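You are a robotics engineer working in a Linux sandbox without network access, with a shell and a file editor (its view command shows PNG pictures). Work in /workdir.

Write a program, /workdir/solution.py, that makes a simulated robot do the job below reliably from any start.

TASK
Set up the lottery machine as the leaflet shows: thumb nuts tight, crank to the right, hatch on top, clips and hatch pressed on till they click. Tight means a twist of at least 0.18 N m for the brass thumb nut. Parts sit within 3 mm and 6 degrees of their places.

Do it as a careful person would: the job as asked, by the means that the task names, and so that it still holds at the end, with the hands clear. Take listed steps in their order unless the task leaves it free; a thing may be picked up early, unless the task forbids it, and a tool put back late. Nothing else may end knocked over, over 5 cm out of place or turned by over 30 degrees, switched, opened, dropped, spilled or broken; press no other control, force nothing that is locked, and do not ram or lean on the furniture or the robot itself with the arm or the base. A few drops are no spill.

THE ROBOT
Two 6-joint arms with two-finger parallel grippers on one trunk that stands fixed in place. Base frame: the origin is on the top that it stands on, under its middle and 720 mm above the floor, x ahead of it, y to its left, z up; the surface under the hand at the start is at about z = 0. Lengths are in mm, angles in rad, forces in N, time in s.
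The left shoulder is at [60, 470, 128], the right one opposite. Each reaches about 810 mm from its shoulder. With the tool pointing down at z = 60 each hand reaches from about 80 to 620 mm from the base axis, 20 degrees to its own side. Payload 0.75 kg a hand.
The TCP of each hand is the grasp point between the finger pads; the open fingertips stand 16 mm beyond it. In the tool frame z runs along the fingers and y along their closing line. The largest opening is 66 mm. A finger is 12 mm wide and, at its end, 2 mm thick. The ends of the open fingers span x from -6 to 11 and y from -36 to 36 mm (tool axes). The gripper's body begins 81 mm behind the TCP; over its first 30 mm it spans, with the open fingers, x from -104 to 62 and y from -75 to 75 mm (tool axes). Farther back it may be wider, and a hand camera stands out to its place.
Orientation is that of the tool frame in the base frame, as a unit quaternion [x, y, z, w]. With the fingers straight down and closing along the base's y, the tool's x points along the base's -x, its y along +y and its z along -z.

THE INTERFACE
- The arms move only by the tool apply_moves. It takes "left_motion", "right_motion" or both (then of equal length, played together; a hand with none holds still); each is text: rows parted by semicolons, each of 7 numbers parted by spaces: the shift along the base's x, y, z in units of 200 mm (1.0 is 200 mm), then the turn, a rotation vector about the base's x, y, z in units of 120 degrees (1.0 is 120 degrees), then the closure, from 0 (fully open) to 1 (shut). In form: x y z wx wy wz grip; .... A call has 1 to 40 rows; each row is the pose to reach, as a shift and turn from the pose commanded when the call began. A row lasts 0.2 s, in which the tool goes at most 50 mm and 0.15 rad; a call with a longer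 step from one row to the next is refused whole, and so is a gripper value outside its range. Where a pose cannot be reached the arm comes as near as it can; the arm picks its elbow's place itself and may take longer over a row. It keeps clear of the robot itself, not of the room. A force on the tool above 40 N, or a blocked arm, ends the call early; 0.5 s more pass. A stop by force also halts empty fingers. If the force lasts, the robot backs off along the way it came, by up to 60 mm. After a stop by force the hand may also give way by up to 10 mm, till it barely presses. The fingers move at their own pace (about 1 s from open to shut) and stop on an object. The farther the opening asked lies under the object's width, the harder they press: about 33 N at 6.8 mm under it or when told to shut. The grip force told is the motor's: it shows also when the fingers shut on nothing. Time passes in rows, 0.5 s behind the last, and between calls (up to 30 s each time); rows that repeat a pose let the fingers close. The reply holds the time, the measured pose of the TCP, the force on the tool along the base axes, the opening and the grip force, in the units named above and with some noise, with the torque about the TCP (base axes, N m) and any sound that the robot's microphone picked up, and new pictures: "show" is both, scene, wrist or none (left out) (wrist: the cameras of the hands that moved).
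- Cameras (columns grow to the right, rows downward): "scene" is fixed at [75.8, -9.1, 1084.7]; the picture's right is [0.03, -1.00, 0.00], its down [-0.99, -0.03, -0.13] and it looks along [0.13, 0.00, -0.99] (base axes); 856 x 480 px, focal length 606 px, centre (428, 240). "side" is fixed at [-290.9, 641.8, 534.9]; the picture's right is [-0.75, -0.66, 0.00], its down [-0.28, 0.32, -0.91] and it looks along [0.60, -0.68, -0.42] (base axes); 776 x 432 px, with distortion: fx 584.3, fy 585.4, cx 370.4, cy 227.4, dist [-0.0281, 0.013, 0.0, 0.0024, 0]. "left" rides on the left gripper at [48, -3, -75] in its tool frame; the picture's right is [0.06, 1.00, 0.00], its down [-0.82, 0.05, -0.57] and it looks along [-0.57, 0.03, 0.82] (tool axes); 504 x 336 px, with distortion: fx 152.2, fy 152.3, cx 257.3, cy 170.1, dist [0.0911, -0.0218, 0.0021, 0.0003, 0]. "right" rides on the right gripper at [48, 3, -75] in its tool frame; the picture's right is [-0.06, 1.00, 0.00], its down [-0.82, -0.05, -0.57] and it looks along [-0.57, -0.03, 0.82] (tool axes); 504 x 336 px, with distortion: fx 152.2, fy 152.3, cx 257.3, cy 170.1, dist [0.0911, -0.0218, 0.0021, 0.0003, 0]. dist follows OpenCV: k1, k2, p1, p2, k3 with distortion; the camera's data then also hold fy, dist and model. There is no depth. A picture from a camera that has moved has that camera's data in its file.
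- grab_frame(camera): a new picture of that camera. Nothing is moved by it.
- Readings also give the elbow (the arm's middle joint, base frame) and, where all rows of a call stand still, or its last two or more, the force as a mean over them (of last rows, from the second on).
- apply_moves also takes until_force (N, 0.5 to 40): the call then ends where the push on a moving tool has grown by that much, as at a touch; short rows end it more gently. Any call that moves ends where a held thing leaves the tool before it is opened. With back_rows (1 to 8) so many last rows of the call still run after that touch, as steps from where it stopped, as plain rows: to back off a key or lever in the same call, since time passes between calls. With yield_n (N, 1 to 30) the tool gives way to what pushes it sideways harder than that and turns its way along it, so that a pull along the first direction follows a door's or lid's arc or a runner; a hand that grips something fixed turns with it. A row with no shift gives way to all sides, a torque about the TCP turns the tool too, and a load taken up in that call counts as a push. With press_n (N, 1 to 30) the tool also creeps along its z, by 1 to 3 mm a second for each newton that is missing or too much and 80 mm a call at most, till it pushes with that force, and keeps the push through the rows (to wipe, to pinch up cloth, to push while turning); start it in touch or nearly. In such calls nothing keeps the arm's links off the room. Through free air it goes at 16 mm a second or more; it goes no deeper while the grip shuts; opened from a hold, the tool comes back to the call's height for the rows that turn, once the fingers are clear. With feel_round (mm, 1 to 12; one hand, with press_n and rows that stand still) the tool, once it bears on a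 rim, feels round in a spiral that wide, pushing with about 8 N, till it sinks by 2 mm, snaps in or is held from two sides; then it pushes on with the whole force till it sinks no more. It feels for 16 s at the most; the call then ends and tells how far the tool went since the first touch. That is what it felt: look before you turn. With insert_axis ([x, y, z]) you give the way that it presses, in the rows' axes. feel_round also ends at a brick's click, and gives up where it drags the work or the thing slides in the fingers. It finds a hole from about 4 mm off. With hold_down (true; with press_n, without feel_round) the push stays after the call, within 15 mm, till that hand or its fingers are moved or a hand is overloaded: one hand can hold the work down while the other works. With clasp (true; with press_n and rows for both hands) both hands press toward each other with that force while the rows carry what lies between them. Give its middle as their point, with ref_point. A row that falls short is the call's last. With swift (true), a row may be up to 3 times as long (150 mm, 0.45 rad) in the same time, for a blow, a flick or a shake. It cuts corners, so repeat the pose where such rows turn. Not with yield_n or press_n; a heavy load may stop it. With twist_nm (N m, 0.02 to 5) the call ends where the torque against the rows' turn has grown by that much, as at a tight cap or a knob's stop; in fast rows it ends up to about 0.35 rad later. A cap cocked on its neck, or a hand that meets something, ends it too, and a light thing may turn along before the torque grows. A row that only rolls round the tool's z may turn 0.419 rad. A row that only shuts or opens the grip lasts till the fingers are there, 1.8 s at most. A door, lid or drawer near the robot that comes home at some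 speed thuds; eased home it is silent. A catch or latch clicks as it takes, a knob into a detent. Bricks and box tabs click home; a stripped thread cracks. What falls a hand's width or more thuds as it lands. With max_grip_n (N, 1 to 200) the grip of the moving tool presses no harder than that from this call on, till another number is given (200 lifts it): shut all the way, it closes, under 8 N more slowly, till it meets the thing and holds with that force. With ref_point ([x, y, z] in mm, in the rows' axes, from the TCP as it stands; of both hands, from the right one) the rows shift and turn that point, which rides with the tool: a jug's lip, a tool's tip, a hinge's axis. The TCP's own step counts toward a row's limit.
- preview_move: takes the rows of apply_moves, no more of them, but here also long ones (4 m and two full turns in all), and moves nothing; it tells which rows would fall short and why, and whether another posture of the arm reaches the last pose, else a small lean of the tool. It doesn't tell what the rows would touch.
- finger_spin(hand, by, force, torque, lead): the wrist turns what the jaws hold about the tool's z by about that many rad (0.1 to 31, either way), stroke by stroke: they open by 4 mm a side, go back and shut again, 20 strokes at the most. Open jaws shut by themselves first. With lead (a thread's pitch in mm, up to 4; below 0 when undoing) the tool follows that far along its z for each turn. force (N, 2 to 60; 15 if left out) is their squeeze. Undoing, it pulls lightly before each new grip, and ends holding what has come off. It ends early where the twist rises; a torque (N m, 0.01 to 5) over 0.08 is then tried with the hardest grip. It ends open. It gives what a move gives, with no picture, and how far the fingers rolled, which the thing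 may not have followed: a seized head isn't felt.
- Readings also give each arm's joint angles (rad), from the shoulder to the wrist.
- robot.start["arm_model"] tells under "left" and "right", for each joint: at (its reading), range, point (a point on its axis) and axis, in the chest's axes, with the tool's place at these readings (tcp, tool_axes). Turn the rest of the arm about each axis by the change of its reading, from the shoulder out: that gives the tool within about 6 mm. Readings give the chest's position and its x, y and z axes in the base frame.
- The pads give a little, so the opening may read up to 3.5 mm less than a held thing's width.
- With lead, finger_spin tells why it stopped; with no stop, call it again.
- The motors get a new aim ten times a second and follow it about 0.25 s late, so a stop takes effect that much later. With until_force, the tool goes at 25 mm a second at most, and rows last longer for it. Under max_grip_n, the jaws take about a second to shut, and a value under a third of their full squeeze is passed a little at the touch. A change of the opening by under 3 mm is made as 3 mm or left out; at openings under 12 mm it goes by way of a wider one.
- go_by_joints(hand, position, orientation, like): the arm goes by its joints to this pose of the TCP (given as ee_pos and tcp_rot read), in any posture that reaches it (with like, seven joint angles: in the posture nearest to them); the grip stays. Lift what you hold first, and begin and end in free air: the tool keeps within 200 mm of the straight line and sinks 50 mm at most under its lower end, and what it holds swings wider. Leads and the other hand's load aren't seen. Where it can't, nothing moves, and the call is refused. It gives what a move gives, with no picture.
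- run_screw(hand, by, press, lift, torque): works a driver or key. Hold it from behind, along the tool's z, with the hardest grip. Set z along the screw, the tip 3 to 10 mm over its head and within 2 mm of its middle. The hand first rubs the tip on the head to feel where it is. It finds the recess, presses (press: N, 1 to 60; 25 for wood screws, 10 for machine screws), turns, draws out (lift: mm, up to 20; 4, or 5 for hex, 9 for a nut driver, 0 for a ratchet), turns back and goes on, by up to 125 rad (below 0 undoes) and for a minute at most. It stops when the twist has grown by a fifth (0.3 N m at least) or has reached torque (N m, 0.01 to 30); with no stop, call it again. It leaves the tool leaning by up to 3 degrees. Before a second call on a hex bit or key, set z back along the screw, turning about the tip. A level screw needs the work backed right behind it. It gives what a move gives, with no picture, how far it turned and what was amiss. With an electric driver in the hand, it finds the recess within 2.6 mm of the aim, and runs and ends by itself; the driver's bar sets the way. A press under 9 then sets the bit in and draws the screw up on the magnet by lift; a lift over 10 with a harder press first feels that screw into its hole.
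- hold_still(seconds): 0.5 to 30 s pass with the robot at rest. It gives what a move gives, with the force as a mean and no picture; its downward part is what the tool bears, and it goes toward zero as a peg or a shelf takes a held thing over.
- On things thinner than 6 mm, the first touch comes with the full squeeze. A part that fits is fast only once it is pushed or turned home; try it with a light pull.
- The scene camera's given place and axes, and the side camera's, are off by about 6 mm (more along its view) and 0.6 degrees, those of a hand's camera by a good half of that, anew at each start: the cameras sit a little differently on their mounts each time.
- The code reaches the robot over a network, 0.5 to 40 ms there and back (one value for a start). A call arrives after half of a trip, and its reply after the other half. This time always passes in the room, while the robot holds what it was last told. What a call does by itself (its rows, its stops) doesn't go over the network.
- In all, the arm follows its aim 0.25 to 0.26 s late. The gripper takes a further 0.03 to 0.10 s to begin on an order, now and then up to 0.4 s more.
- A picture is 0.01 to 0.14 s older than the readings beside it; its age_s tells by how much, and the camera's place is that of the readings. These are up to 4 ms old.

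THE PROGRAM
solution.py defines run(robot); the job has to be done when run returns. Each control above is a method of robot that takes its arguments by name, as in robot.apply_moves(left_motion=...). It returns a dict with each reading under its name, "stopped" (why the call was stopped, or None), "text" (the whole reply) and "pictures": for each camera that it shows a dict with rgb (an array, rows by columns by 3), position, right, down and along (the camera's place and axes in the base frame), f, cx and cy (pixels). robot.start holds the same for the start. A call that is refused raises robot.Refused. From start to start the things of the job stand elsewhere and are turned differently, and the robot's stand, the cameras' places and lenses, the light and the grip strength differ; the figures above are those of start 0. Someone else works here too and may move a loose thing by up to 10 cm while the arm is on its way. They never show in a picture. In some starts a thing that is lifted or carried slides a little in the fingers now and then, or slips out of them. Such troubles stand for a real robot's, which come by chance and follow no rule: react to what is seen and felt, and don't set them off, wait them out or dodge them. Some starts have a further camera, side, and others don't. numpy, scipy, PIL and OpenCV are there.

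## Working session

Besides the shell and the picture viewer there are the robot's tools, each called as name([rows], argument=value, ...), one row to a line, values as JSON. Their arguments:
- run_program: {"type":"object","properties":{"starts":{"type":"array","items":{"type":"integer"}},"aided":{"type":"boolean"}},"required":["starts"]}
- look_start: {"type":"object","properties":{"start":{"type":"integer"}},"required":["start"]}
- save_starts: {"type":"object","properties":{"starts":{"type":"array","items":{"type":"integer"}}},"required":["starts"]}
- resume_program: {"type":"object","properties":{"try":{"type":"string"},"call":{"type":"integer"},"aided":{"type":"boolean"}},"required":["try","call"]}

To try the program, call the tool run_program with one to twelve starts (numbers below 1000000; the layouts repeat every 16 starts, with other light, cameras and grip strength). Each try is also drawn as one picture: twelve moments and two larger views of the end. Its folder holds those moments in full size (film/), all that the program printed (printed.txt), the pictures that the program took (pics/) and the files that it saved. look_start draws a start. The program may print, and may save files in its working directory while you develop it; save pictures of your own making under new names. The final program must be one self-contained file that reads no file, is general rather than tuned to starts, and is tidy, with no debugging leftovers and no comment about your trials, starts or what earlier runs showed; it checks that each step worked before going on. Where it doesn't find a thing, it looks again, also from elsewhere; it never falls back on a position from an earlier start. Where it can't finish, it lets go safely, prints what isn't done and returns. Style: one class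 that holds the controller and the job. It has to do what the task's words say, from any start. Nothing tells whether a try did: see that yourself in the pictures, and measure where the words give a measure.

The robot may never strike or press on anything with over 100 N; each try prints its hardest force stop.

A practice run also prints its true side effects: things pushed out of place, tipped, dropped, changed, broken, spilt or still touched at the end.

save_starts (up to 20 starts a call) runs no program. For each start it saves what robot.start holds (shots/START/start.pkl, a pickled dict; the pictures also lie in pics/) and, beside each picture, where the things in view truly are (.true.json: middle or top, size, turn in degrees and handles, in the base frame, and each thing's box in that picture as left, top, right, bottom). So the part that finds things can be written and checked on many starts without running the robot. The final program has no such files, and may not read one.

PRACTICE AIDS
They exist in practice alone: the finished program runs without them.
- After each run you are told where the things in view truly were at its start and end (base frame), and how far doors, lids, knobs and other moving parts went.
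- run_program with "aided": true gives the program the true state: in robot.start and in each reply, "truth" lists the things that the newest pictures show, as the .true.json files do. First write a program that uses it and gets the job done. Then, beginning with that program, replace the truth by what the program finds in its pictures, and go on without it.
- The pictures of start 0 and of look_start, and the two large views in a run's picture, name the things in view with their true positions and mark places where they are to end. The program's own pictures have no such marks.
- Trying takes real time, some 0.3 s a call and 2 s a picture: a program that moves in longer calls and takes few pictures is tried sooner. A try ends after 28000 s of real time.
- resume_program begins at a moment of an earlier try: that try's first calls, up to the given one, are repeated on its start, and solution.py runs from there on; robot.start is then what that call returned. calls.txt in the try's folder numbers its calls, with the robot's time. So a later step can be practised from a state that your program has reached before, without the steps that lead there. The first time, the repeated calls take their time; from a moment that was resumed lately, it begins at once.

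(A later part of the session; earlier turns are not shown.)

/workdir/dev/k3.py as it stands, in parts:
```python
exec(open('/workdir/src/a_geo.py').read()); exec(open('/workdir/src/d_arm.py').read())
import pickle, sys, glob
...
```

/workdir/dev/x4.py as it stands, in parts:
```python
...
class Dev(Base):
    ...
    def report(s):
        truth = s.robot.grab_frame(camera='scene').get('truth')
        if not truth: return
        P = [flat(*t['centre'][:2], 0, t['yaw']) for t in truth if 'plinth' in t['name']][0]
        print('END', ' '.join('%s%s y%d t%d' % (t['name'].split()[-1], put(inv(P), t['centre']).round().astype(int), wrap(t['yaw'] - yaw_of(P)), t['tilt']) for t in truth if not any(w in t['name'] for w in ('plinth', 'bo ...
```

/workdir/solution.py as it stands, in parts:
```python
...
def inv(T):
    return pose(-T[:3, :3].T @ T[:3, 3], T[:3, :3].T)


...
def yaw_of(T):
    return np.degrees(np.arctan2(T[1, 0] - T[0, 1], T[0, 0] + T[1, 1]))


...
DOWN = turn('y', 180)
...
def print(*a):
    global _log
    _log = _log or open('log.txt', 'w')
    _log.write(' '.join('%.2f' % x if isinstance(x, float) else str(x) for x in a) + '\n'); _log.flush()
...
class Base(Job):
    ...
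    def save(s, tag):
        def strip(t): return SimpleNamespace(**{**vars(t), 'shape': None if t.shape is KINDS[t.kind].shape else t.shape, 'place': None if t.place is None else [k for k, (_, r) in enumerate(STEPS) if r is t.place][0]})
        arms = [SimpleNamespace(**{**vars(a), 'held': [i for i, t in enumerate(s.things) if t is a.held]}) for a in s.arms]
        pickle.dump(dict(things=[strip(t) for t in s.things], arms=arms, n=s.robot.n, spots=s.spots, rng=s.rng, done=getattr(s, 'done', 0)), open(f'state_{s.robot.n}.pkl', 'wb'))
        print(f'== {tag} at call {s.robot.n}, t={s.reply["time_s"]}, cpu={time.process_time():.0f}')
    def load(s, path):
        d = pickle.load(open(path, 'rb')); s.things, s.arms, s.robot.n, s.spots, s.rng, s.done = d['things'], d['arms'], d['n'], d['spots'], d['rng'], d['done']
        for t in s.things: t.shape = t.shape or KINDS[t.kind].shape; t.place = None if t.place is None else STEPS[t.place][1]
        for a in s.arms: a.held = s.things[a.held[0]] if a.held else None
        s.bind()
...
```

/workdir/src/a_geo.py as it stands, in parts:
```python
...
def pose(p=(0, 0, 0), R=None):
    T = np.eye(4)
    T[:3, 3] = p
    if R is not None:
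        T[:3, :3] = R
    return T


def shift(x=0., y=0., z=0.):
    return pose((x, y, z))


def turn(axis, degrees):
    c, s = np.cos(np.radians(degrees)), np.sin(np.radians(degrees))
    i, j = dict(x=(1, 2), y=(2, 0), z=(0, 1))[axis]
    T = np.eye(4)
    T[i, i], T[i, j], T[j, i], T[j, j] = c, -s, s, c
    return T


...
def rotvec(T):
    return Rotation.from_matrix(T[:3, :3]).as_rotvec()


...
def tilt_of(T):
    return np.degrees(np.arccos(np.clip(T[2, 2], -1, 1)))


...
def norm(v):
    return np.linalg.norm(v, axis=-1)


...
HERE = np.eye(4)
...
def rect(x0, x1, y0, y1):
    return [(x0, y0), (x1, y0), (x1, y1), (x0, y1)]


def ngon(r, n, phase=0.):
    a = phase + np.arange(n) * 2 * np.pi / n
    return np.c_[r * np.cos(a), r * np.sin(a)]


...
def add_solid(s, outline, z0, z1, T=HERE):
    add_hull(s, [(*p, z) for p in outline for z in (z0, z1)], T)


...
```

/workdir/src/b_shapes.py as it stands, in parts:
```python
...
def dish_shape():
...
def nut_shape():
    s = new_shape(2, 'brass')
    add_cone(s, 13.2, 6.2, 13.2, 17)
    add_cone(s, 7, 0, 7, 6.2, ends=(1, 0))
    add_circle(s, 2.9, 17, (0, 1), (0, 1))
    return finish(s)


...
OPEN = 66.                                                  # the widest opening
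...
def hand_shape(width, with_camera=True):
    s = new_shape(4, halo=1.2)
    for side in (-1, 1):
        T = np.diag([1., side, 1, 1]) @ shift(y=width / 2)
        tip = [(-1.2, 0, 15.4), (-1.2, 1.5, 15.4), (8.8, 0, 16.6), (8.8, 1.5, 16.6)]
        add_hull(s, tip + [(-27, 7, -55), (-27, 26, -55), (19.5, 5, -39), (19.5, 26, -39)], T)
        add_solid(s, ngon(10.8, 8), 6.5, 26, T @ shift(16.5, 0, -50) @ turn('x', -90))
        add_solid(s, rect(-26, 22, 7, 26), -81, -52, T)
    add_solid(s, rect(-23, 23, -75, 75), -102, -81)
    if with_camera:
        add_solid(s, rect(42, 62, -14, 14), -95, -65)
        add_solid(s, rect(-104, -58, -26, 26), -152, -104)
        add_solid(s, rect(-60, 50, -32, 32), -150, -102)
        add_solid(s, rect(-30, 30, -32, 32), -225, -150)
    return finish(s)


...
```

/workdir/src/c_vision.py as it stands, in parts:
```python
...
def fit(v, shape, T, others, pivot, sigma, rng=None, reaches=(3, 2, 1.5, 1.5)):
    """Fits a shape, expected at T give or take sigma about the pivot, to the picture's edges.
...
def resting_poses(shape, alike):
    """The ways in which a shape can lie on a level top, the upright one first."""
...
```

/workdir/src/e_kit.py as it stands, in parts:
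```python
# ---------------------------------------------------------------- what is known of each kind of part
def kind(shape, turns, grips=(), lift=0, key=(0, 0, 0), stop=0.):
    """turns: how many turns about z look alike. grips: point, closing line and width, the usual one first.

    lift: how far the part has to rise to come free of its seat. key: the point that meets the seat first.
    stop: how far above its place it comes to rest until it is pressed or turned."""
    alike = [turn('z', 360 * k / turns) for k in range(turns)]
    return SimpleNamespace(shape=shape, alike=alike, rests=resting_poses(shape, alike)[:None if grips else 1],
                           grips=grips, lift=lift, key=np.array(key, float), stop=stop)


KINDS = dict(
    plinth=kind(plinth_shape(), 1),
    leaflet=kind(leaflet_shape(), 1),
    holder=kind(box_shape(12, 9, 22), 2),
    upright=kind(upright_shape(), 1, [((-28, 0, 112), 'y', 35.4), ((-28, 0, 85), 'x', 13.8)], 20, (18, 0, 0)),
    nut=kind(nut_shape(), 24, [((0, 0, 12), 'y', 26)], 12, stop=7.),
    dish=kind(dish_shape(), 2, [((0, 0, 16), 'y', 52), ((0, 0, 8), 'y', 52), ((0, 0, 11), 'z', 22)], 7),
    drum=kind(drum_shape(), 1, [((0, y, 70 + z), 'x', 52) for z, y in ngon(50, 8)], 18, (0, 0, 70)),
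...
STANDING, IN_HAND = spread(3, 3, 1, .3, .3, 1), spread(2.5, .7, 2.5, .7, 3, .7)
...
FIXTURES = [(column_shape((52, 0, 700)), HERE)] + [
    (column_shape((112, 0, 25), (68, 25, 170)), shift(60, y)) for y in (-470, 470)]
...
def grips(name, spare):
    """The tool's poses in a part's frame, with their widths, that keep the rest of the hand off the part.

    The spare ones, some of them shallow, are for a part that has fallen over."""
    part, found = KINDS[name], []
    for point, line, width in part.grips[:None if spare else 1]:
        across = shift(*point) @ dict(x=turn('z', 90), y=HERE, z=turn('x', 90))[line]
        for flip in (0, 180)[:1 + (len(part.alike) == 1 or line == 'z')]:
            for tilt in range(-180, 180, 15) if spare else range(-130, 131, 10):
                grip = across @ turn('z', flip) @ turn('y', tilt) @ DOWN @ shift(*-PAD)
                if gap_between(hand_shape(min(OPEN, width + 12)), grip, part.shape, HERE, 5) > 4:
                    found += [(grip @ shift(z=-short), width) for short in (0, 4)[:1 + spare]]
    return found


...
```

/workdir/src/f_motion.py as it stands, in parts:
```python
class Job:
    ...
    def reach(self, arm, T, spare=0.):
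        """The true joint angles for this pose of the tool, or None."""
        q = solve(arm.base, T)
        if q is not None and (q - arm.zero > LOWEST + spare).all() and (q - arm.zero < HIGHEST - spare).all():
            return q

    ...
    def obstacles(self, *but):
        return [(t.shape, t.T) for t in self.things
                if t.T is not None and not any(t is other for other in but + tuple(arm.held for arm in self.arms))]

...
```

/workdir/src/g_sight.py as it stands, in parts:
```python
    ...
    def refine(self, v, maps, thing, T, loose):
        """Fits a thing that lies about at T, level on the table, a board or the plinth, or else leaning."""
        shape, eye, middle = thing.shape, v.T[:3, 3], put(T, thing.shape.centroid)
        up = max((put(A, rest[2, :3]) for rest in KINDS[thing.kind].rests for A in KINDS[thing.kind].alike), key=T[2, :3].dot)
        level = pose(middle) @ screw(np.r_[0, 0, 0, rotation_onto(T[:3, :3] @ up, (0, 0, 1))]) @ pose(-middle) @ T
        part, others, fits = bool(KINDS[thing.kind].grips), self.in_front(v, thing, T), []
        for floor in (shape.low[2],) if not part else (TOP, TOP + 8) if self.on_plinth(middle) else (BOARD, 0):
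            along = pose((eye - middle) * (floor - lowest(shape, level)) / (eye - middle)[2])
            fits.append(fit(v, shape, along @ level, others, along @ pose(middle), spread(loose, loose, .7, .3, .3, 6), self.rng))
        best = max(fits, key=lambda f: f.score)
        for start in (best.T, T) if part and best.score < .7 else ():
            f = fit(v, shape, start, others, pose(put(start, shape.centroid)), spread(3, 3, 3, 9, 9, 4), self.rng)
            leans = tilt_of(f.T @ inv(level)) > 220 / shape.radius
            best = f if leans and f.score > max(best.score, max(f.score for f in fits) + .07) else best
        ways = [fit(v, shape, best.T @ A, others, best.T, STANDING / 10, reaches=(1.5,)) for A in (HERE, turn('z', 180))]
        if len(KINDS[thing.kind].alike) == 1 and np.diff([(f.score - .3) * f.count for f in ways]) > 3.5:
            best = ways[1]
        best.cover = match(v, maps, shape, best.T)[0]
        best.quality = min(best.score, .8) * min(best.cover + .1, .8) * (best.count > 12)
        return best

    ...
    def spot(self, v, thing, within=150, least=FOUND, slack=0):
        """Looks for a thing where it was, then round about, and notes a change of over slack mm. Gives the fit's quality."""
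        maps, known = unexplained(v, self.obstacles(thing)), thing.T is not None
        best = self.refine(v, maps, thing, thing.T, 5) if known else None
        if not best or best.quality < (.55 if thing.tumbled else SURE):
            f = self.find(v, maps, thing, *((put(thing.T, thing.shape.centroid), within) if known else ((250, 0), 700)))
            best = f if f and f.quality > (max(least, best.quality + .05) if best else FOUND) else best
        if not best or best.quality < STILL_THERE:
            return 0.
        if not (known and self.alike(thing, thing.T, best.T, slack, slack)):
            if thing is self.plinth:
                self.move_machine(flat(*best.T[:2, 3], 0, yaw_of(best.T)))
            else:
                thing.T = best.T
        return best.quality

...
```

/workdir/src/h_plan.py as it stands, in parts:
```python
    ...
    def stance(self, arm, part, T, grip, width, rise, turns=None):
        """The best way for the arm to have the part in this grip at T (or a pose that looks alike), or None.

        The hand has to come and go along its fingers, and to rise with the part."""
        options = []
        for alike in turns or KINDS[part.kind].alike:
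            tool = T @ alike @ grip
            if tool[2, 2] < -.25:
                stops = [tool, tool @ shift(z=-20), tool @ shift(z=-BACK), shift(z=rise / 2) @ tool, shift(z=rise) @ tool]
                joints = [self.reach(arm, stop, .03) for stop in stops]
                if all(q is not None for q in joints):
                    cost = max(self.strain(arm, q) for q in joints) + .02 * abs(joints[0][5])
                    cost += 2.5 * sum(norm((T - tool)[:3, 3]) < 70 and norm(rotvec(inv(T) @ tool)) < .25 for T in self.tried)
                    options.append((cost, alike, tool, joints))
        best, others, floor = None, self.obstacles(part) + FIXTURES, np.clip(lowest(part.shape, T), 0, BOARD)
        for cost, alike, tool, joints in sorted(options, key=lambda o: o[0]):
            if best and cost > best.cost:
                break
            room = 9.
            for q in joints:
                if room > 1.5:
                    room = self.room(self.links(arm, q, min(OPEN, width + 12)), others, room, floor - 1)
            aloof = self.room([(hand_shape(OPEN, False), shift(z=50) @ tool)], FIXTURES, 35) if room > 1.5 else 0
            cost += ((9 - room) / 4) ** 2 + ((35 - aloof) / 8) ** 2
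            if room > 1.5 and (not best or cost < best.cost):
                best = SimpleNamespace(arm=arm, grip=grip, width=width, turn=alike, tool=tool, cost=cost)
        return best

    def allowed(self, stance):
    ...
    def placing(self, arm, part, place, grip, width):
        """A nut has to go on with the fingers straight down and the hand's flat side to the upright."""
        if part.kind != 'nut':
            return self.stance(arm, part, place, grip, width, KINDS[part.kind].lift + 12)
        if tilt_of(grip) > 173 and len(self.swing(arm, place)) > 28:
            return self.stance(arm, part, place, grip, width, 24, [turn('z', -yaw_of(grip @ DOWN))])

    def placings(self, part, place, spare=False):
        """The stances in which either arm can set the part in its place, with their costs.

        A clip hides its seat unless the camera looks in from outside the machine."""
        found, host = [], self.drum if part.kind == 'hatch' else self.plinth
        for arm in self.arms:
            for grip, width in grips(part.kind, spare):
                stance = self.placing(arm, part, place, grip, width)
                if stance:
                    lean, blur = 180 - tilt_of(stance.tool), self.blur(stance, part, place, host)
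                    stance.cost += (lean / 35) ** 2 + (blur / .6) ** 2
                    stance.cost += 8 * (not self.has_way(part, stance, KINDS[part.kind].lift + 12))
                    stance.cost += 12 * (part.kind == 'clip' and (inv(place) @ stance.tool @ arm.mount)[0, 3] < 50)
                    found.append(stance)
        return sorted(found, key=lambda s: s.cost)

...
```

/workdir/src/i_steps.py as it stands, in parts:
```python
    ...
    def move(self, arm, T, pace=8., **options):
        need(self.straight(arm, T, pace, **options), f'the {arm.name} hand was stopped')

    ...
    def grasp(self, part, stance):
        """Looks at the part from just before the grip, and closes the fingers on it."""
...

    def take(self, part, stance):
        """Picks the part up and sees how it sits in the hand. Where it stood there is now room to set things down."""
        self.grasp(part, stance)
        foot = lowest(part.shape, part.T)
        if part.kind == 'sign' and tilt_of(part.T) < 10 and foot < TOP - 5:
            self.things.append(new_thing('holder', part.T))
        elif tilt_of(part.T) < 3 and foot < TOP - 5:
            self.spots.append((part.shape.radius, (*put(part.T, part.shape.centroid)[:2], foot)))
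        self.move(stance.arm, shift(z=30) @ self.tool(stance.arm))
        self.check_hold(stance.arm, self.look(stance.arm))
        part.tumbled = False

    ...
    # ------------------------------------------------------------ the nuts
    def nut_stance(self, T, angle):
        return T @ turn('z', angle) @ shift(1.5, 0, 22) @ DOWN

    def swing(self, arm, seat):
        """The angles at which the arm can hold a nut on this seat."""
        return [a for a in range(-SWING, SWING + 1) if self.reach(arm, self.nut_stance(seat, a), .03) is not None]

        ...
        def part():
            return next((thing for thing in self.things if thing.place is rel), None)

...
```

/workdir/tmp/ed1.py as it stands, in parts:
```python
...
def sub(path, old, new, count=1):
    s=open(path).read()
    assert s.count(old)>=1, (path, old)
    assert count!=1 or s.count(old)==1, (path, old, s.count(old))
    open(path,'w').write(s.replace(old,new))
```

View /workdir/tmp/m.png

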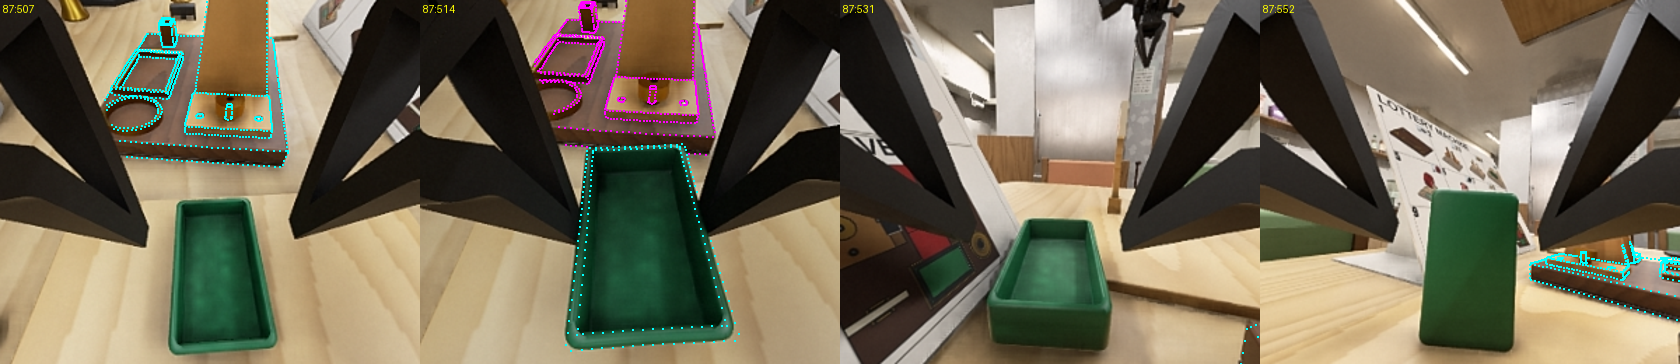

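```bash
cd /workdir/tmp; python3 ../dev/vw.py 033_start87 m1.png 2 1.0 - 1 349 383; python3 -c "
from PIL import Image
a=Image.open('/workdir/runs/033_start87/film/08_819s.png'); b=Image.open('m1.png'); print(a.size)
M=Image.new('RGB',(max(a.width,b.width),a.height+b.height)); M.paste(a,(0,0)); M.paste(b,(0,a.height)); M.save('m.png')"
cat > t.py <<'E'
import sys; sys.path[:0]=['/workdir','/workdir/dev']
from solution import *
from builtins import print
import glob
for run in ('033_start87','033_start83','033_start80'):
  for f in sorted(glob.glob(f'/workdir/runs/{run}/v_0[23]*.pkl'))[::4]:
    d=pickle.load(open(f,'rb')); P=[T for k,T in d['things'] if k=='plinth'][0]
    D=inv(P)@d['tool']
    if abs(D[1,3]-40)<6 and D[2,3]<75: print(run[-2:],f[-8:-4],D[:3,3].round(1),'z',(D[:3,2]*57).round(1),'yaw',round(yaw_of(D@DOWN)))
E
python3 t.py
```

```text
(640, 400)
87 0205 [-86.4  40.4  55.1] z [ -0.1   0.  -57. ] yaw -21
87 0310 [81.9 40.6 60.1] z [ -0.7   0.2 -57. ] yaw 158
87 0349 [83.5 41.  60.6] z [ -0.3   0.2 -57. ] yaw 158
87 0369 [82.2 42.2 61.6] z [ -1.    0.8 -57. ] yaw 159
87 0389 [88.5 38.9 47.4] z [  1.2  -0.2 -57. ] yaw 159
83 0202 [-85.   40.   54.6] z [  0.1  -0.4 -57. ] yaw -22
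83 0246 [83.7 40.  74.5] z [  0.8  -0.3 -57. ] yaw 180
83 0261 [81.2 39.8 60.1] z [ -0.7   0.2 -57. ] yaw 158
83 0296 [87.1 39.9 55.6] z [  0.6  -0.2 -57. ] yaw 158
83 0335 [86.  38.9 53.7] z [  0.2  -0.2 -57. ] yaw 159
80 0203 [-85.1  39.9  53.6] z [  0.1  -0.1 -57. ] yaw -22
80 0273 [86.7 39.6 56.5] z [  0.4  -0.3 -57. ] yaw 159
80 0309 [85.4 39.5 55. ] z [  0.2  -0.1 -57. ] yaw 158
80 0345 [86.6 39.7 53.8] z [  0.3  -0.2 -57. ] yaw 159
```

View /workdir/tmp/m.png

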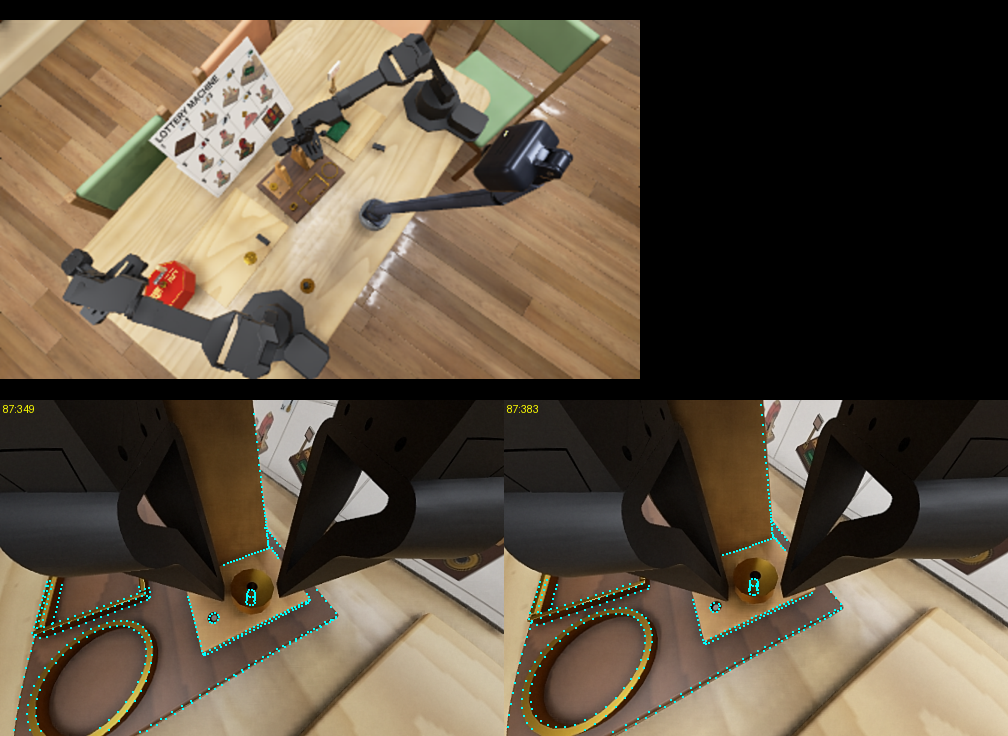

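```bash
cd /workdir/runs; for s in 89 90 91 92 93 95 86; do echo "-- $s"; tail -5 033_start$s/log.txt | sed -E 's/ +/ /g' | cut -c1-120 | grep -E 'down|nut\*|upright\*'; done; for s in 80 83 84 94; do grep -A12 'plan nut' 033_start$s/log.txt | grep down | sed -E 's/ +/ /g'; done
```

```text
-- 89
 see 105 nut* score 0.58 n 53 change [ 0.1 -0.1 -0.3 -0. 0.2 0. ]
 see 110 nut* score 0.58 n 53 change [ 0. 0. -0.2 0. -0.2 0. ]
 down 113 [ 0.4 0.2 10.3] F [ 2.6 -2.5 4.3] w 24.1
-- 90
 see 322 nut* score 0.51 n 55 change [ 0. -0.1 0.3 0. 0.3 0. ]
 see 326 nut* score 0.53 n 54 change [-0.2 0.1 0.3 0. 0.1 -0. ]
 down 331 [ 1.5 1.4 11.8] F [-1.2 -1.6 7.7] w 24.3
-- 91
 see 108 nut* score 0.64 n 52 change [-0.1 -0.1 0.1 0. -0.1 0. ]
 see 111 nut* score 0.64 n 52 change [ 0.1 -0. -0.1 0. -0. 0. ]
 down 112 [ 0.6 0.1 10.5] F [ 4.5 -4.3 7.6] w 24.2
-- 92
 see 99 nut* score 0.63 n 51 change [-0.1 -0.4 0. 0. -0.1 0. ]
 see 104 nut* score 0.67 n 51 change [ 0.1 -0.1 -0.1 0. 0. 0. ]
 down 109 [ 0.5 0.1 11.6] F [ 2. -2.2 4.6] w 24.1
-- 93
 see 110 nut* score 0.62 n 59 change [-0. -0. 0.1 -0. 0.3 -0. ]
 see 115 nut* score 0.62 n 59 change [ 0. -0. -0.2 -0. -0.1 -0. ]
 down 119 [ 0.7 0.8 11.4] F [ 1.4 -2.8 7.3] w 24.3
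-- 95
 see 237 nut* score 0.63 n 55 change [ 0.1 -0.1 -0.1 -0. -0.5 -0. ]
 see 242 nut* score 0.61 n 55 change [ 0. 0. -0.1 -0. -0.1 0. ]
 down 244 [ 2.8 -0.7 10.4] F [-1.9 -0.4 5.1] w 24.5
-- 86
 down 79 [ 1. 0.1 15.6] F [-1.5 0.3 -0.8] w 35.5
 down 80 [0.4 0.4 7.3] F [ 0.9 0.4 -1. ] w 35.5
 down 81 [ 0.8 -0.5 2.8] F [-3.1 -3.1 -2.6] w 35.5
 down 82 [ 2.5 -1. 3.1] F [-2.9 -3.4 0.8] w 35.5
 down 119 [ 1.6 -0.1 9. ] F [-3.5 5. 2.1] w 24.3
 down 250 [0.3 0.2 9.7] F [-3.5 -4. 6.1] w 25.9
 down 132 [1.3 0.4 9.8] F [-2.4 4.1 4.5] w 24.2
 down 249 [0.8 0.1 9.7] F [-3.8 -5.7 6.8] w 25.9
 down 109 [ 0.6 -0.1 9.3] F [-2.2 4.4 2.1] w 24.1
 down 276 [ 0. -0.4 9.2] F [-1.6 -1.8 4.6] w 25.9
 down 107 [-0.6 -1. 9.1] F [0.1 1.8 0.9] w 25.6
 down 256 [0.9 0.3 7.6] F [-1.3 -2. 7.2] w 25.9
```

```bash
cd /workdir; cat tmp/ed1.py; sed -n 1,75p src/a_geo.py; cat dev/p1.py
```

```text
import re
def sub(path, old, new, count=1):
    s=open(path).read()
    assert s.count(old)>=1, (path, old)
    assert count!=1 or s.count(old)==1, (path, old, s.count(old))
    open(path,'w').write(s.replace(old,new))
from functools import lru_cache, partial
from types import SimpleNamespace

import cv2
import numpy as np
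from scipy.optimize import least_squares
from scipy.spatial import ConvexHull
from scipy.spatial.transform import Rotation


# ---------------------------------------------------------------- poses (4 x 4, mm, degrees)
def pose(p=(0, 0, 0), R=None):
    T = np.eye(4)
    T[:3, 3] = p
    if R is not None:
        T[:3, :3] = R
    return T


def shift(x=0., y=0., z=0.):
    return pose((x, y, z))


def turn(axis, degrees):
    c, s = np.cos(np.radians(degrees)), np.sin(np.radians(degrees))
    i, j = dict(x=(1, 2), y=(2, 0), z=(0, 1))[axis]
    T = np.eye(4)
    T[i, i], T[i, j], T[j, i], T[j, j] = c, -s, s, c
    return T


def flat(x, y, z, yaw):
    return shift(x, y, z) @ turn('z', yaw)


def inv(T):
    return pose(-T[:3, :3].T @ T[:3, 3], T[:3, :3].T)


def put(T, P):
    return np.asarray(P) @ T[:3, :3].T + T[:3, 3]


def screw(v):
    """The pose for a shift and a rotation vector (rad)."""
    return pose(v[:3], cv2.Rodrigues(np.array(v[3:], float))[0])


def rotvec(T):
    return Rotation.from_matrix(T[:3, :3]).as_rotvec()


def rotation_onto(a, b):
    return Rotation.align_vectors(b, a)[0].as_rotvec()


def unscrew(T):
    return np.r_[T[:3, 3], rotvec(T)]


def yaw_of(T):
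    return np.degrees(np.arctan2(T[1, 0] - T[0, 1], T[0, 0] + T[1, 1]))


def tilt_of(T):
    return np.degrees(np.arccos(np.clip(T[2, 2], -1, 1)))


def wrap(a, period=360.):
    return (a + period / 2) % period - period / 2


def norm(v):
    return np.linalg.norm(v, axis=-1)

import sys; sys.path[:0]=['/workdir','/workdir/dev']
from fake import Fake
from solution import *
from builtins import print
for st in map(int,sys.argv[1:]):
    r=Fake(st); s=Base(r); s.seed(); out=[]
    for arm in s.arms: s.park(arm)
    for kind,rel in STEPS:
        for k in range(3):
            t0=time.time(); place=s.place(kind,rel)
            parts=sorted([t for t in s.things if t.kind==kind and t.place is None],key=lambda t:norm((t.T-place)[:3,3]))
            try: part,p,final=s.plan(parts,place)
            except RuntimeError as e: out.append('!!'+str(e)); part=parts[0]; break
            out.append('%s:%s%.0f/%.1f%s%s'%(kind[:3],p.arm.name[0],180-tilt_of(p.tool),p.cost+s.picking(part,p).cost,'' if final else ' VIA%s'%six(p.tool@inv(p.grip)).round(),' %.0fs'%(time.time()-t0) if time.time()-t0>3 else ''))
            if kind!='sign': s.spots.append((part.shape.radius,(*put(part.T,part.shape.centroid)[:2],lowest(part.shape,part.T))))
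            if final: break
            part.T=p.tool@inv(p.grip)
        part.T,part.place=place,rel
        if kind=='upright': s.join(s.plinth,part)
    print(st,' '.join(out),flush=True)
```

```bash
cd /workdir; cat > tmp/e.py <<'E'
from ed1 import sub
S='/workdir/src/'
# nut: lean the hand away from the upright
sub(S+'b_shapes.py', """        add_solid(s, rect(42, 62, -14, 14), -95, -65)
""", """        add_solid(s, ngon(37.5, 12), -102, -86)
        add_solid(s, rect(42, 62, -14, 14), -95, -65)
""")
sub(S+'e_kit.py', '''def kind(shape, turns, grips=(), lift=0, key=(0, 0, 0), stop=0.):
    """turns: how many turns about z look alike. grips: point, closing line and width, the usual one first.

    lift: how far the part has to rise to come free of its seat. key: the point that meets the seat first.
    stop: how far above its place it comes to rest until it is pressed or turned."""
    alike = [turn('z', 360 * k / turns) for k in range(turns)]
    return SimpleNamespace(shape=shape, alike=alike, rests=resting_poses(shape, alike)[:None if grips else 1],
                           grips=grips, lift=lift, key=np.array(key, float), stop=stop)

''', '''def kind(shape, turns, grips=(), lift=0, key=(0, 0, 0), stop=0., lean=0.):
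    """turns: how many turns about z look alike. grips: point, closing line and width, the usual one first.

    lift: how far the part has to rise to come free of its seat. key: the point that meets the seat first.
    stop: how far above its place it comes to rest until it is pressed or turned. lean: that of the hand on it.
    Its twin is the pose for which it is most easily mistaken: turned half round, or else upside down."""
    alike = [turn('z', 360 * k / turns) for k in range(turns)]
    twin = turn('z', 180) if turns == 1 else shift(z=shape.high[2]) @ turn('x', 180)
    return SimpleNamespace(shape=shape, alike=alike, rests=resting_poses(shape, alike)[:None if grips else 1],
                           twin=twin, grips=grips, lift=lift, key=np.array(key, float), stop=stop, lean=lean)

''')
sub(S+'e_kit.py', "nut=kind(nut_shape(), 24, [((0, 0, 12), 'y', 26)], 12, stop=7.),", "nut=kind(nut_shape(), 24, [((-1, 0, 12), 'y', 26)], 12, stop=7., lean=-2.5),")
sub(S+'e_kit.py', "dish=kind(dish_shape(), 2, [((0, 0, 16), 'y', 52),", "dish=kind(dish_shape(), 2, [((0, 0, 17), 'y', 52),")
sub(S+'e_kit.py', "turn('y', tilt) @ DOWN", "turn('y', tilt + part.lean) @ DOWN")
sub(S+'i_steps.py', """    def nut_stance(self, T, angle):
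        return T @ turn('z', angle) @ shift(1.5, 0, 22) @ DOWN
""", '''    def nut_stance(self, T, angle):
        """The hand leans a little outward, so that its body clears the upright."""
        return T @ shift(z=12) @ turn('y', KINDS['nut'].lean) @ turn('z', angle) @ shift(1.5, 0, 10) @ DOWN
''')
sub(S+'h_plan.py', """        if tilt_of(grip) > 173 and len(self.swing(arm, place)) > 28:
            return self.stance(arm, part, place, grip, width, 24, [turn('z', -yaw_of(grip @ DOWN))])
""", """        way = turn('z', -yaw_of(grip @ DOWN))
        if norm(rotvec(inv(way @ grip) @ self.nut_stance(HERE, 0))) < .12 and len(self.swing(arm, place)) > 28:
            return self.stance(arm, part, place, grip, width, 24, [way])
""")
sub(S+'h_plan.py', "A nut has to go on with the fingers straight down and the hand's flat side to the upright.", "A nut has to go on with the fingers down and the hand's flat side to the upright.")
# stance: lenient once the part is in the hand; more room to what has only been seen from afar
sub(S+'h_plan.py', """        The hand has to come and go along its fingers, and to rise with the part.\"\"\"
        options = []
""", """        The hand has to come and go along its fingers, and to rise with the part. A plan leaves some slack for
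        how the part will sit in the hand, and more room to the loose things, whose places are less sure.\"\"\"
        options, (least, spare) = [], (-2, .01) if arm.held is part else (1.5, .04)
""")
sub(S+'h_plan.py', "joints = [self.reach(arm, stop, .03) for stop in stops]", "joints = [self.reach(arm, stop, spare) for stop in stops]")
sub(S+'h_plan.py', """        for cost, alike, tool, joints in sorted(options, key=lambda o: o[0]):
            if best and cost > best.cost:
                break
            room = 9.
            for q in joints:
                if room > 1.5:
                    room = self.room(self.links(arm, q, min(OPEN, width + 12)), others, room, floor - 1)
            aloof = self.room([(hand_shape(OPEN, False), shift(z=50) @ tool)], FIXTURES, 35) if room > 1.5 else 0
            cost += ((9 - room) / 4) ** 2 + ((35 - aloof) / 8) ** 2
            if room > 1.5 and (not best or cost < best.cost):
                best = SimpleNamespace(arm=arm, grip=grip, width=width, turn=alike, tool=tool, cost=cost)
        return best
""", """        loose = self.obstacles(part, self.plinth, *(thing for thing in self.things if thing.place is not None))
        for cost, alike, tool, joints in sorted(options, key=lambda o: o[0]):
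            if best and cost > best.cost:
                break
            room, links = 9., [self.links(arm, q, min(OPEN, width + 12)) for q in joints]
            for movers in links:
                room = self.room(movers, others, room, floor - 1) if room > least else room
            if room > least:
                apart = self.room(links[0] + links[1] + links[2], loose, 16, -np.inf)
                aloof = self.room([(hand_shape(OPEN, False), shift(z=50) @ tool)], FIXTURES, 35)
                cost += ((9 - room) / 4) ** 2 + ((16 - apart) / 4) ** 2 + ((35 - aloof) / 8) ** 2
                if not best or cost < best.cost:
                    best = SimpleNamespace(arm=arm, grip=grip, width=width, turn=alike, tool=tool, cost=cost)
        return best
""")
# twins
sub(S+'g_sight.py', """        ways = [fit(v, shape, best.T @ A, others, best.T, STANDING / 10, reaches=(1.5,)) for A in (HERE, turn('z', 180))]
        if len(KINDS[thing.kind].alike) == 1 and np.diff([(f.score - .3) * f.count for f in ways]) > 3.5:
""", """        ways = [fit(v, shape, best.T @ A, others, best.T, STANDING / 10, reaches=(1.5,)) for A in (HERE, KINDS[thing.kind].twin)]
        upturned = thing.tumbled and thing.kind in ('dish', 'clip')
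        if (upturned or len(KINDS[thing.kind].alike) == 1) and np.diff([(f.score - .3) * f.count for f in ways]) > 3.5:
""")
sub(S+'g_sight.py', "        if not (known and self.alike(thing, thing.T, best.T, slack, slack)):", "        if not (known and any(self.alike(thing, thing.T, best.T @ A, slack, slack) for A in (HERE, KINDS[thing.kind].twin))):")
# lift
sub(S+'i_steps.py', """    def take(self, part, stance):
        \"\"\"Picks the part up and sees how it sits in the hand. Where it stood there is now room to set things down.\"\"\"
        self.grasp(part, stance)
""", """    def lift(self, arm):
        \"\"\"Lifts the part just gripped; where something overhangs it, first draws it out from under that.\"\"\"
        T, others = self.tool(arm), self.obstacles()
        least = self.room(self.movers(arm, self.joints(arm)), others, 4, -np.inf) - 1.5

        def free(aside):
            way = np.vstack([np.linspace((0, 0, 4), (*aside, 4), 8), np.linspace((*aside, 4), (*aside, 45), 8)])
            joints = (self.reach(arm, pose(p) @ T) for p in way)
            return all(q is not None and self.room(self.movers(arm, q), others, 4, -np.inf) > least for q in joints)

        x, y = next(filter(free, [(0, 0), *ngon(30, 8), *ngon(55, 8), *ngon(80, 8)]), (0, 0))
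        for corner in [(0, 0, 4), (x, y, 4)] * bool(x or y) + [(x, y, 30)]:
            self.move(arm, pose(corner) @ T)

    def take(self, part, stance):
        \"\"\"Picks the part up and sees how it sits in the hand. Where it stood there is now room to set things down.\"\"\"
        self.grasp(part, stance)
        self.lift(stance.arm)
""")
sub(S+'i_steps.py', """        self.move(stance.arm, shift(z=30) @ self.tool(stance.arm))
        self.check_hold""", """        self.check_hold""")
E
cd tmp; python3 e.py; grep -n "low\b\|\.high" ../src/a_geo.py; cd ..; ./mk dev/x4.py dev/r.py; cd tmp; (timeout 550 python3 ../dev/p1.py 0 1 2 3 4 5 6 7 > p1a.txt &  timeout 550 python3 ../dev/p1.py 8 9 10 11 12 13 14 15 > p1b.txt; wait); cat p1a.txt p1b.txt | cut -c1-330
```

```text
167:    s.low, s.high = s.corners.min(0), s.corners.max(0)
168:    s.middle, s.radius = (s.low + s.high) / 2, norm(s.high - s.low) / 2
213:            P = P[((P > s.low - reach) & (P < s.high + reach)).all(1)]
235:            low, high = (put(T, (radius * np.cos(a), radius * np.sin(a), z)) for radius, z in ((r0, z0), (r1, z1)))
236:            P.append(low + (high - low) * t)
237:            D.append(np.tile(unit(high - low), (count, 1)))
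0 upr:l20/1.0 upr:r0/0.2 nut:l2/3.3 nut:r2/3.3 dis:r10/1.7 dru:l0/0.0 VIA[381. 119.   8.   0.   0. 180.] 4s dru:l60/5.6 cli:l20/1.6 cli:r20/1.4 hat:l30/2.3 sig:r20/1.5 bel:l30/2.4
1 upr:l20/1.0 upr:r0/0.2 nut:l2/3.3 nut:r2/3.3 dis:r10/1.7 dru:l0/0.0 VIA[380. 120.   8.   0.  -0. -60.] dru:r50/5.4 cli:l20/1.6 cli:r20/1.8 hat:l30/2.4 sig:r20/1.5 bel:l40/2.8
2 upr:l20/1.0 upr:r0/0.2 nut:l2/3.3 nut:r2/3.3 dis:r10/1.7 dru:l0/0.0 VIA[380. 120.   8.   0.  -0. -60.] 3s dru:r50/5.4 cli:l20/1.6 cli:r20/1.4 hat:l30/2.3 sig:r20/1.5 bel:l40/2.8
3 upr:l20/1.1 upr:r0/0.2 nut:l2/3.3 nut:r2/3.3 dis:r10/1.7 dru:l50/5.5 3s cli:l20/1.8 cli:r20/1.4 hat:l30/2.0 sig:r20/1.5 bel:l30/1.2
4 upr:l20/1.0 upr:r0/0.2 nut:l2/3.3 nut:r2/3.3 dis:r10/1.7 dru:l0/0.0 VIA[381. 119.   8.   0.   0. 180.] 3s dru:l60/5.7 cli:l20/1.6 cli:r20/1.4 hat:l30/2.4 sig:r20/1.5 bel:l40/2.3
5 upr:l20/0.9 upr:r0/0.2 nut:l2/3.3 nut:r2/3.3 dis:r10/1.7 dru:l50/6.1 3s cli:l20/1.5 cli:r20/1.8 hat:l30/2.1 sig:r20/1.5 bel:l40/2.1
6 upr:r20/0.9 upr:r0/0.2 nut:r2/3.4 nut:r2/3.3 dis:r10/1.7 dru:l10/0.9 VIA[379.  19.   8.  -0.   0.  20.] 3s dru:r30/4.3 3s cli:r20/2.1 cli:r20/2.5 hat:r20/1.5 sig:r20/1.5 bel:r50/4.7
7 upr:l0/0.2 upr:r10/0.5 nut:l2/3.3 nut:r2/3.3 dis:r0/2.3 dru:l10/2.6 cli:l20/1.4 cli:r20/1.6 hat:l20/1.0 sig:r30/2.3 bel:l10/0.5
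8 upr:l20/1.0 upr:r0/0.2 nut:l2/3.3 nut:r2/3.3 dis:r10/1.7 dru:l0/0.0 VIA[365. 129.   8.   0.  -0. -60.] 3s dru:r60/5.3 cli:l20/1.6 cli:r20/1.4 hat:l30/2.4 sig:r20/1.5 bel:l40/2.7
9 upr:l20/0.9 upr:r0/0.2 nut:l2/3.3 nut:r2/3.3 dis:r10/1.7 dru:l0/0.0 VIA[380. 120.   8.  -0.   0. -80.] dru:r60/6.9 cli:l20/1.5 cli:r20/1.4 hat:l30/2.0 sig:r20/1.5 bel:l40/2.8
10 upr:l10/0.4 upr:r10/0.4 nut:l2/3.3 nut:r2/3.3 dis:r10/1.9 dru:l30/4.3 cli:l20/1.4 cli:r20/1.4 hat:l20/1.3 sig:r30/1.5 bel:l20/1.3
11 upr:l20/0.9 upr:r0/0.2 nut:l2/3.3 nut:r2/3.3 dis:r10/1.7 dru:l50/5.7 cli:l20/1.5 cli:r10/13.1 hat:l30/2.0 sig:r20/1.5 bel:l30/1.5
12 upr:l20/0.9 upr:r0/0.2 nut:l2/3.3 nut:r2/3.3 dis:r10/1.8 dru:l50/6.1 cli:l20/1.5 cli:r20/1.4 hat:l30/2.1 sig:r20/1.5 bel:l40/2.0
13 upr:l20/0.9 upr:r0/0.2 nut:l2/3.3 nut:r2/3.3 dis:r10/1.7 dru:l60/6.6 VIA[ 279. -238.    8.    0.    0.  180.] 3s dru:r10/2.7 cli:l20/1.5 cli:r20/1.4 hat:l30/1.9 sig:r20/1.5 bel:l40/2.2
14 upr:r0/0.3 upr:r40/2.5 nut:r2/3.3 nut:r27/2.2 VIA[ 380. -259.    8.   -0.   -0.   60.] nut:r2/3.3 dis:r10/1.8 dru:l50/5.7 3s cli:r20/1.4 cli:r40/3.1 hat:l50/3.1 sig:r20/1.5 bel:l10/0.5
15 upr:r20/0.9 upr:r0/0.2 nut:r2/3.3 nut:r2/3.3 dis:r10/1.8 dru:l10/0.6 VIA[380.  19.   8.   0.  -0.  40.] dru:r40/6.9 cli:r20/1.4 cli:r40/3.7 hat:r30/1.7 sig:r20/1.5 bel:r50/4.2
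```

```bash
cd /workdir; cat > tmp/e.py <<'E'
from ed1 import sub
S='/workdir/src/'
sub(S+'h_plan.py', "stance.cost += 12 * (part.kind == 'clip'", "stance.cost += 15 * (part.kind == 'clip'")
E
cd tmp; python3 e.py; cd ..; grep '^==' runs/033_start87/log.txt; cat > dev/r2.py <<'E'
def run(robot):
    s = Dev(robot); s.load('/workdir/runs/033_start87/state_37.pkl'); s.last = 6; s.run(); s.report()
E
./mk dev/x4.py dev/r2.py; cd tmp; python3 ../dev/p1.py 11 | cut -c1-330
```

```text
== survey done at call 37, t=119.1, cpu=29
== upright done at call 95, t=336.3, cpu=102
== upright done at call 123, t=389.1, cpu=112
== nut done at call 283, t=664.0, cpu=116
== nut done at call 502, t=999.1, cpu=125
11 upr:l20/0.9 upr:r0/0.2 nut:l2/3.3 nut:r2/3.3 dis:r10/1.7 dru:l50/5.7 cli:l20/1.5 cli:r0/0.1 VIA[ 380. -259.    8.    0.    0.   20.] cli:r20/1.9 hat:l30/2.0 sig:r20/1.5 bel:l30/1.5
```

resume_program(try="033_start87", call=37, aided=true)

```text
start 87: the program ran to its end; ended at 952 s after 400 calls; force stops 0; side effects: none; picture: runs/034_start87/film.png
truly, at the start (base frame, mm): lottery plinth middle [271.0, 43.0, 23.0], turned -96.0 degrees; drum upright middle [380.0, 238.0, 71.0], turned 90.0 degrees; drum upright middle [380.0, -178.0, 71.0], turned -90.0 degrees; red lottery drum middle [362.0, 399.0, 78.0], turned -90.0 degrees; green ball dish middle [275.0, -180.0, 19.0], turned -90.0 degrees; prize sign middle [385.0, -300.0, 78.0], turned -90.0 degrees; brass hand bell middle [43.0, 311.0, 47.0], turned -75.0 degrees; brass thumb nut middle [245.0, 220.0, 17.0], turned -90.0 degrees; black axle clip middle [245.0, 280.0, 18.0], turned -90.0 degrees; brass thumb nut middle [195.0, -195.0, 17.0], turned -90.0 degrees; black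 axle clip middle [124.0, -212.0, 10.0], turned -73.0 degrees; gold drum hatch middle [240.0, 350.0, 22.0], turned -90.0 degrees; large lottery parts board middle [320.0, 355.0, 4.0], turned -90.0 degrees; small lottery parts board middle [295.0, -225.0, 15.0], turned -90.0 degrees
truly, at the end (base frame, mm): lottery plinth middle [272.0, 42.0, 23.0], turned -96.0 degrees; drum upright middle [319.0, 106.0, 85.0], turned 84.0 degrees; drum upright middle [304.0, -29.0, 84.0], turned -96.0 degrees; red lottery drum middle [357.0, 587.0, 70.0], turned 84.0 degrees; green ball dish middle [213.0, 48.0, 33.0], turned -96.0 degrees; prize sign middle [385.0, -300.0, 78.0], turned -90.0 degrees; brass hand bell middle [43.0, 311.0, 47.0], turned -75.0 degrees; brass thumb nut middle [321.0, 124.0, 38.0], turned -127.0 degrees; black axle clip middle [245.0, 280.0, 18.0], turned -90.0 degrees; brass thumb nut middle [302.0, -47.0, 38.0], turned -87.0 degrees; black axle clip middle [124.0, -212.0, 10.0], turned -73.0 degrees; gold drum hatch middle [240.0, 350.0, 22.0], turned -90.0 degrees; small lottery parts board middle [295.0, -225.0, 15.0], turned -90.0 degrees; lottery machine leaflet middle [555.0, 50.0, 133.0], turned -90.0 degrees; large lottery parts board middle [320.0, 355.0, 4.0], turned -90.0 degrees
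```

```bash
cd /workdir; dev/lg 034_start87 'spot 38' '== dish' | grep -v 'see .*\(nut\|plinth\)' | cut -c1-120 | head -70; sed -n '70,84p' runs/034_start87/calls.txt | tr '\n' ';'
```

```text
70 278.6 s apply_moves;71 280.5 s apply_moves;72 281.9 s apply_moves;73 283.6 s apply_moves;74 284.4 s apply_moves;75 289.2 s apply_moves;76 289.9 s apply_moves;77 291.1 s apply_moves;78 292.4 s apply_moves;79 293.5 s apply_moves;80 294.6 s apply_moves;81 295.3 s apply_moves;82 296.5 s apply_moves;83 298.3 s apply_moves;84 299.8 s apply_moves;
```

```bash
cd /workdir; grep -v '^     roll' runs/034_start87/log.txt | sed -E "s/\[\('.*$//; s/  +/ /g" | grep -v 'see .*\(nut\|plinth\)' | cut -c1-120 | head -75; cd tmp;  python3 ../dev/vw.py 034_start87 m.png 3 1.05 - 1 $(ls ../runs/034_start87/v_00[67]*.pkl | sed -E 's/.*v_0*([0-9]+).pkl/\1/' | tail -3)
```

```text
 plan upright [376. 242. -0. 0. 0. 89.] left lean 0 cost 0.2 final 0.5s
 spot 40 upright q 0.00 by [0. 0. 0. 0. 0. 0.]
upright: the upright is not where it was
 RECOVER upright 40
 spot 44 upright q 0.00 by [0. 0. 0. 0. 0. 0.]
 spot 46 upright q 0.34 by [-17. 104.5 7.9 0.1 -0.1 2.8]
 spot 48 upright q 0.00 by [0. 0. 0. 0. 0. 0.]
 spot 51 upright q 0.00 by [0. 0. 0. 0. 0. 0.]
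 spot 54 upright q 0.37 by [-0.9 -0.3 0.1 -0. -0. -0.6]
 spot 57 upright q 0.00 by [0. 0. 0. 0. 0. 0.]
 spot 60 upright q 0.32 by [ 0.6 -0.5 0. -0. 0.1 0.6]
 spot 63 upright q 0.44 by [ -1.2 -17.4 0.5 -8. 3.4 -29.9]
 recovered 64 
 spot 65 bell q 0.00 by [0. 0. 0. 0. 0. 0.]
 spot 65 upright q 0.00 by [0. 0. 0. 0. 0. 0.]
 plan upright [363. 321. 6. -3. 8. 62.] left lean 0 cost 0.2 final 0.4s
 spot 67 upright q 0.35 by [ 1.3 17.7 -0.7 7.9 -3.5 29.8]
 spot 69 upright q 0.31 by [-0.3 0.2 0. -0. -0. 0. ]
 see 74 upright* score 0.52 n 216 change [ 0.5 -0. -0.3 -0.1 -0.3 0. ]
 see 76 upright* score 0.62 n 229 change [-0.5 0.4 0.8 0.2 0.4 0. ]
 see 81 upright* score 0.66 n 224 change [ 0.3 0.5 -0.7 0.2 -0.2 -0. ]
 down 83 [ 0.7 0.3 14.7] F [-1.2 2.7 -2.3] w 35.4
 down 84 [-0.2 -0.6 7.6] F [ 4.9 -6.9 0.9] w 35.4
 down 85 [ 0.2 -0.5 0.8] F [ 4.8 -8.5 4.5] w 35.4
 down 86 [-0.3 -0.6 0.5] F [ 1.9 -2.8 1.4] w 35.4
 see 89 upright score 0.70 n 214 change [-0.4 -0.5 -0.3 -0.1 0.1 -0.1]
 SITS upright [-0.4 -0.5 -0.2 -0.1 0.1 -0.1] 
== upright done at call 89, t=306.4, cpu=70
 spot 90 drum q 0.56 by [ -5.7 158.3 -19.1 -111.6 8.1 -4.2]
 plan upright [ 370. -173. 0. 0. 0. -91.] right lean 10 cost 0.5 final 0.4s
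 spot 93 upright q 0.51 by [ 0. 4. 7.9 -0. -0.1 1. ]
 see 98 upright* score 0.57 n 220 change [ 0.1 -0.2 -1. -0.1 0. 0.2]
 see 100 upright* score 0.55 n 220 change [-0.2 -0. 0.4 -0. 0.1 0. ]
 see 105 upright* score 0.53 n 218 change [ 0.1 0.1 -0.2 0.1 -0.1 0. ]
 see 110 upright* score 0.56 n 218 change [-0.1 0. 0.1 0. 0. 0. ]
 see 115 upright* score 0.55 n 219 change [ 0.3 -0. -0.2 0. -0.2 0. ]
 down 118 [-0.9 0.8 14.2] F [2.1 3.3 0.3] w 35.4
 down 119 [ 0.6 -0.4 6.2] F [-2.3 -3.7 -4.6] w 35.4
 down 120 [ 0.2 -0.5 1.2] F [-3.2 -6.3 -4.3] w 35.4
 down 121 [-0.7 -0.3 0.5] F [-2.7 -3.9 -2.2] w 35.4
 see 124 upright score 0.69 n 245 change [-0.8 -0.2 -0.2 -0. 0.1 -0.2]
 SITS upright [-0.8 -0.2 -0.2 -0. 0.1 -0.2] 
== upright done at call 124, t=369.9, cpu=82
 spot 125 bell q 0.00 by [0. 0. 0. 0. 0. 0.]
 plan nut [239. 226. 8. -0. -0. 0.] left lean 3 cost 2.5 final 0.2s
 spot 128 nut q 0.60 by [-4.7 2.5 -0.1 0. 0. -0. ]
 down 141 [ 0.2 0.3 11.2] F [-4. 6.2 9.1] w 24.1
 FELT 142 : it sank and bears again, or is held from two sides
 down 142 [0.1 0.3 6.2] F [ 2.2 -3.2 1.7] w 24.1
 nut 149 up 6.2 miss 0.4 [([321.0, 124.0, 44.0], -154.0)]
 nut 165 up 5.6 miss 0.9 [([321.0, 124.0, 44.0], -47.0)]
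 nut 178 up 5.1 miss 0.9 [([321.0, 124.0, 43.0], 133.0)]
 nut 188 up 4.3 miss 0.9 [([321.0, 124.0, 42.0], 177.0)]
 nut 199 up 3.5 miss 0.7 [([321.0, 124.0, 41.0], -138.0)]
 nut 209 up 2.6 miss 0.7 [([321.0, 124.0, 41.0], -91.0)]
 nut 221 up 1.8 miss 0.5 [([321.0, 124.0, 40.0], -46.0)]
 nut 232 up 1.0 miss 1.0 [([321.0, 124.0, 39.0], -4.0)]
 nut 240 up 0.6 miss 0.8 [([321.0, 124.0, 38.0], -126.0)]
 TIGHT running 0.17
== nut done at call 262, t=625.9, cpu=88
 plan nut [ 186. -188. -0. -0. 0. -0.] right lean 3 cost 2.7 final 0.2s
 spot 266 nut q 0.58 by [-0.1 2.7 8.2 -0. -0. -0. ]
 down 283 [-0.5 -0.1 6. ] F [-2.9 -4.5 1. ] w 24.1
 nut 288 up 6.2 miss 0.4 [([302.0, -47.0, 44.0], -110.0)]
 nut 305 up 5.5 miss 0.8 [([302.0, -47.0, 44.0], -50.0)]
 nut 324 up 4.4 miss 1.7 [([302.0, -47.0, 43.0], -5.0)]
 nut 333 up 3.6 miss 0.7 [([302.0, -47.0, 42.0], 41.0)]
 nut 345 up 2.7 miss 1.0 [([302.0, -47.0, 41.0], 86.0)]
 nut 355 up 1.9 miss 0.8 [([302.0, -47.0, 40.0], 131.0)]
 nut 367 up 0.9 miss 1.0 [([302.0, -47.0, 39.0], 176.0)]
 nut 377 up 0.4 miss 0.9 [([302.0, -47.0, 38.0], -84.0)]
 TIGHT running 0.13
== nut done at call 412, t=904.5, cpu=93
 spot 413 bell q 0.00 by [0. 0. 0. 0. 0. 0.]
 plan dish [ 266. -174. -0. -0. -0. 90.] right lean 0 cost 2.3 final 0.9s
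```

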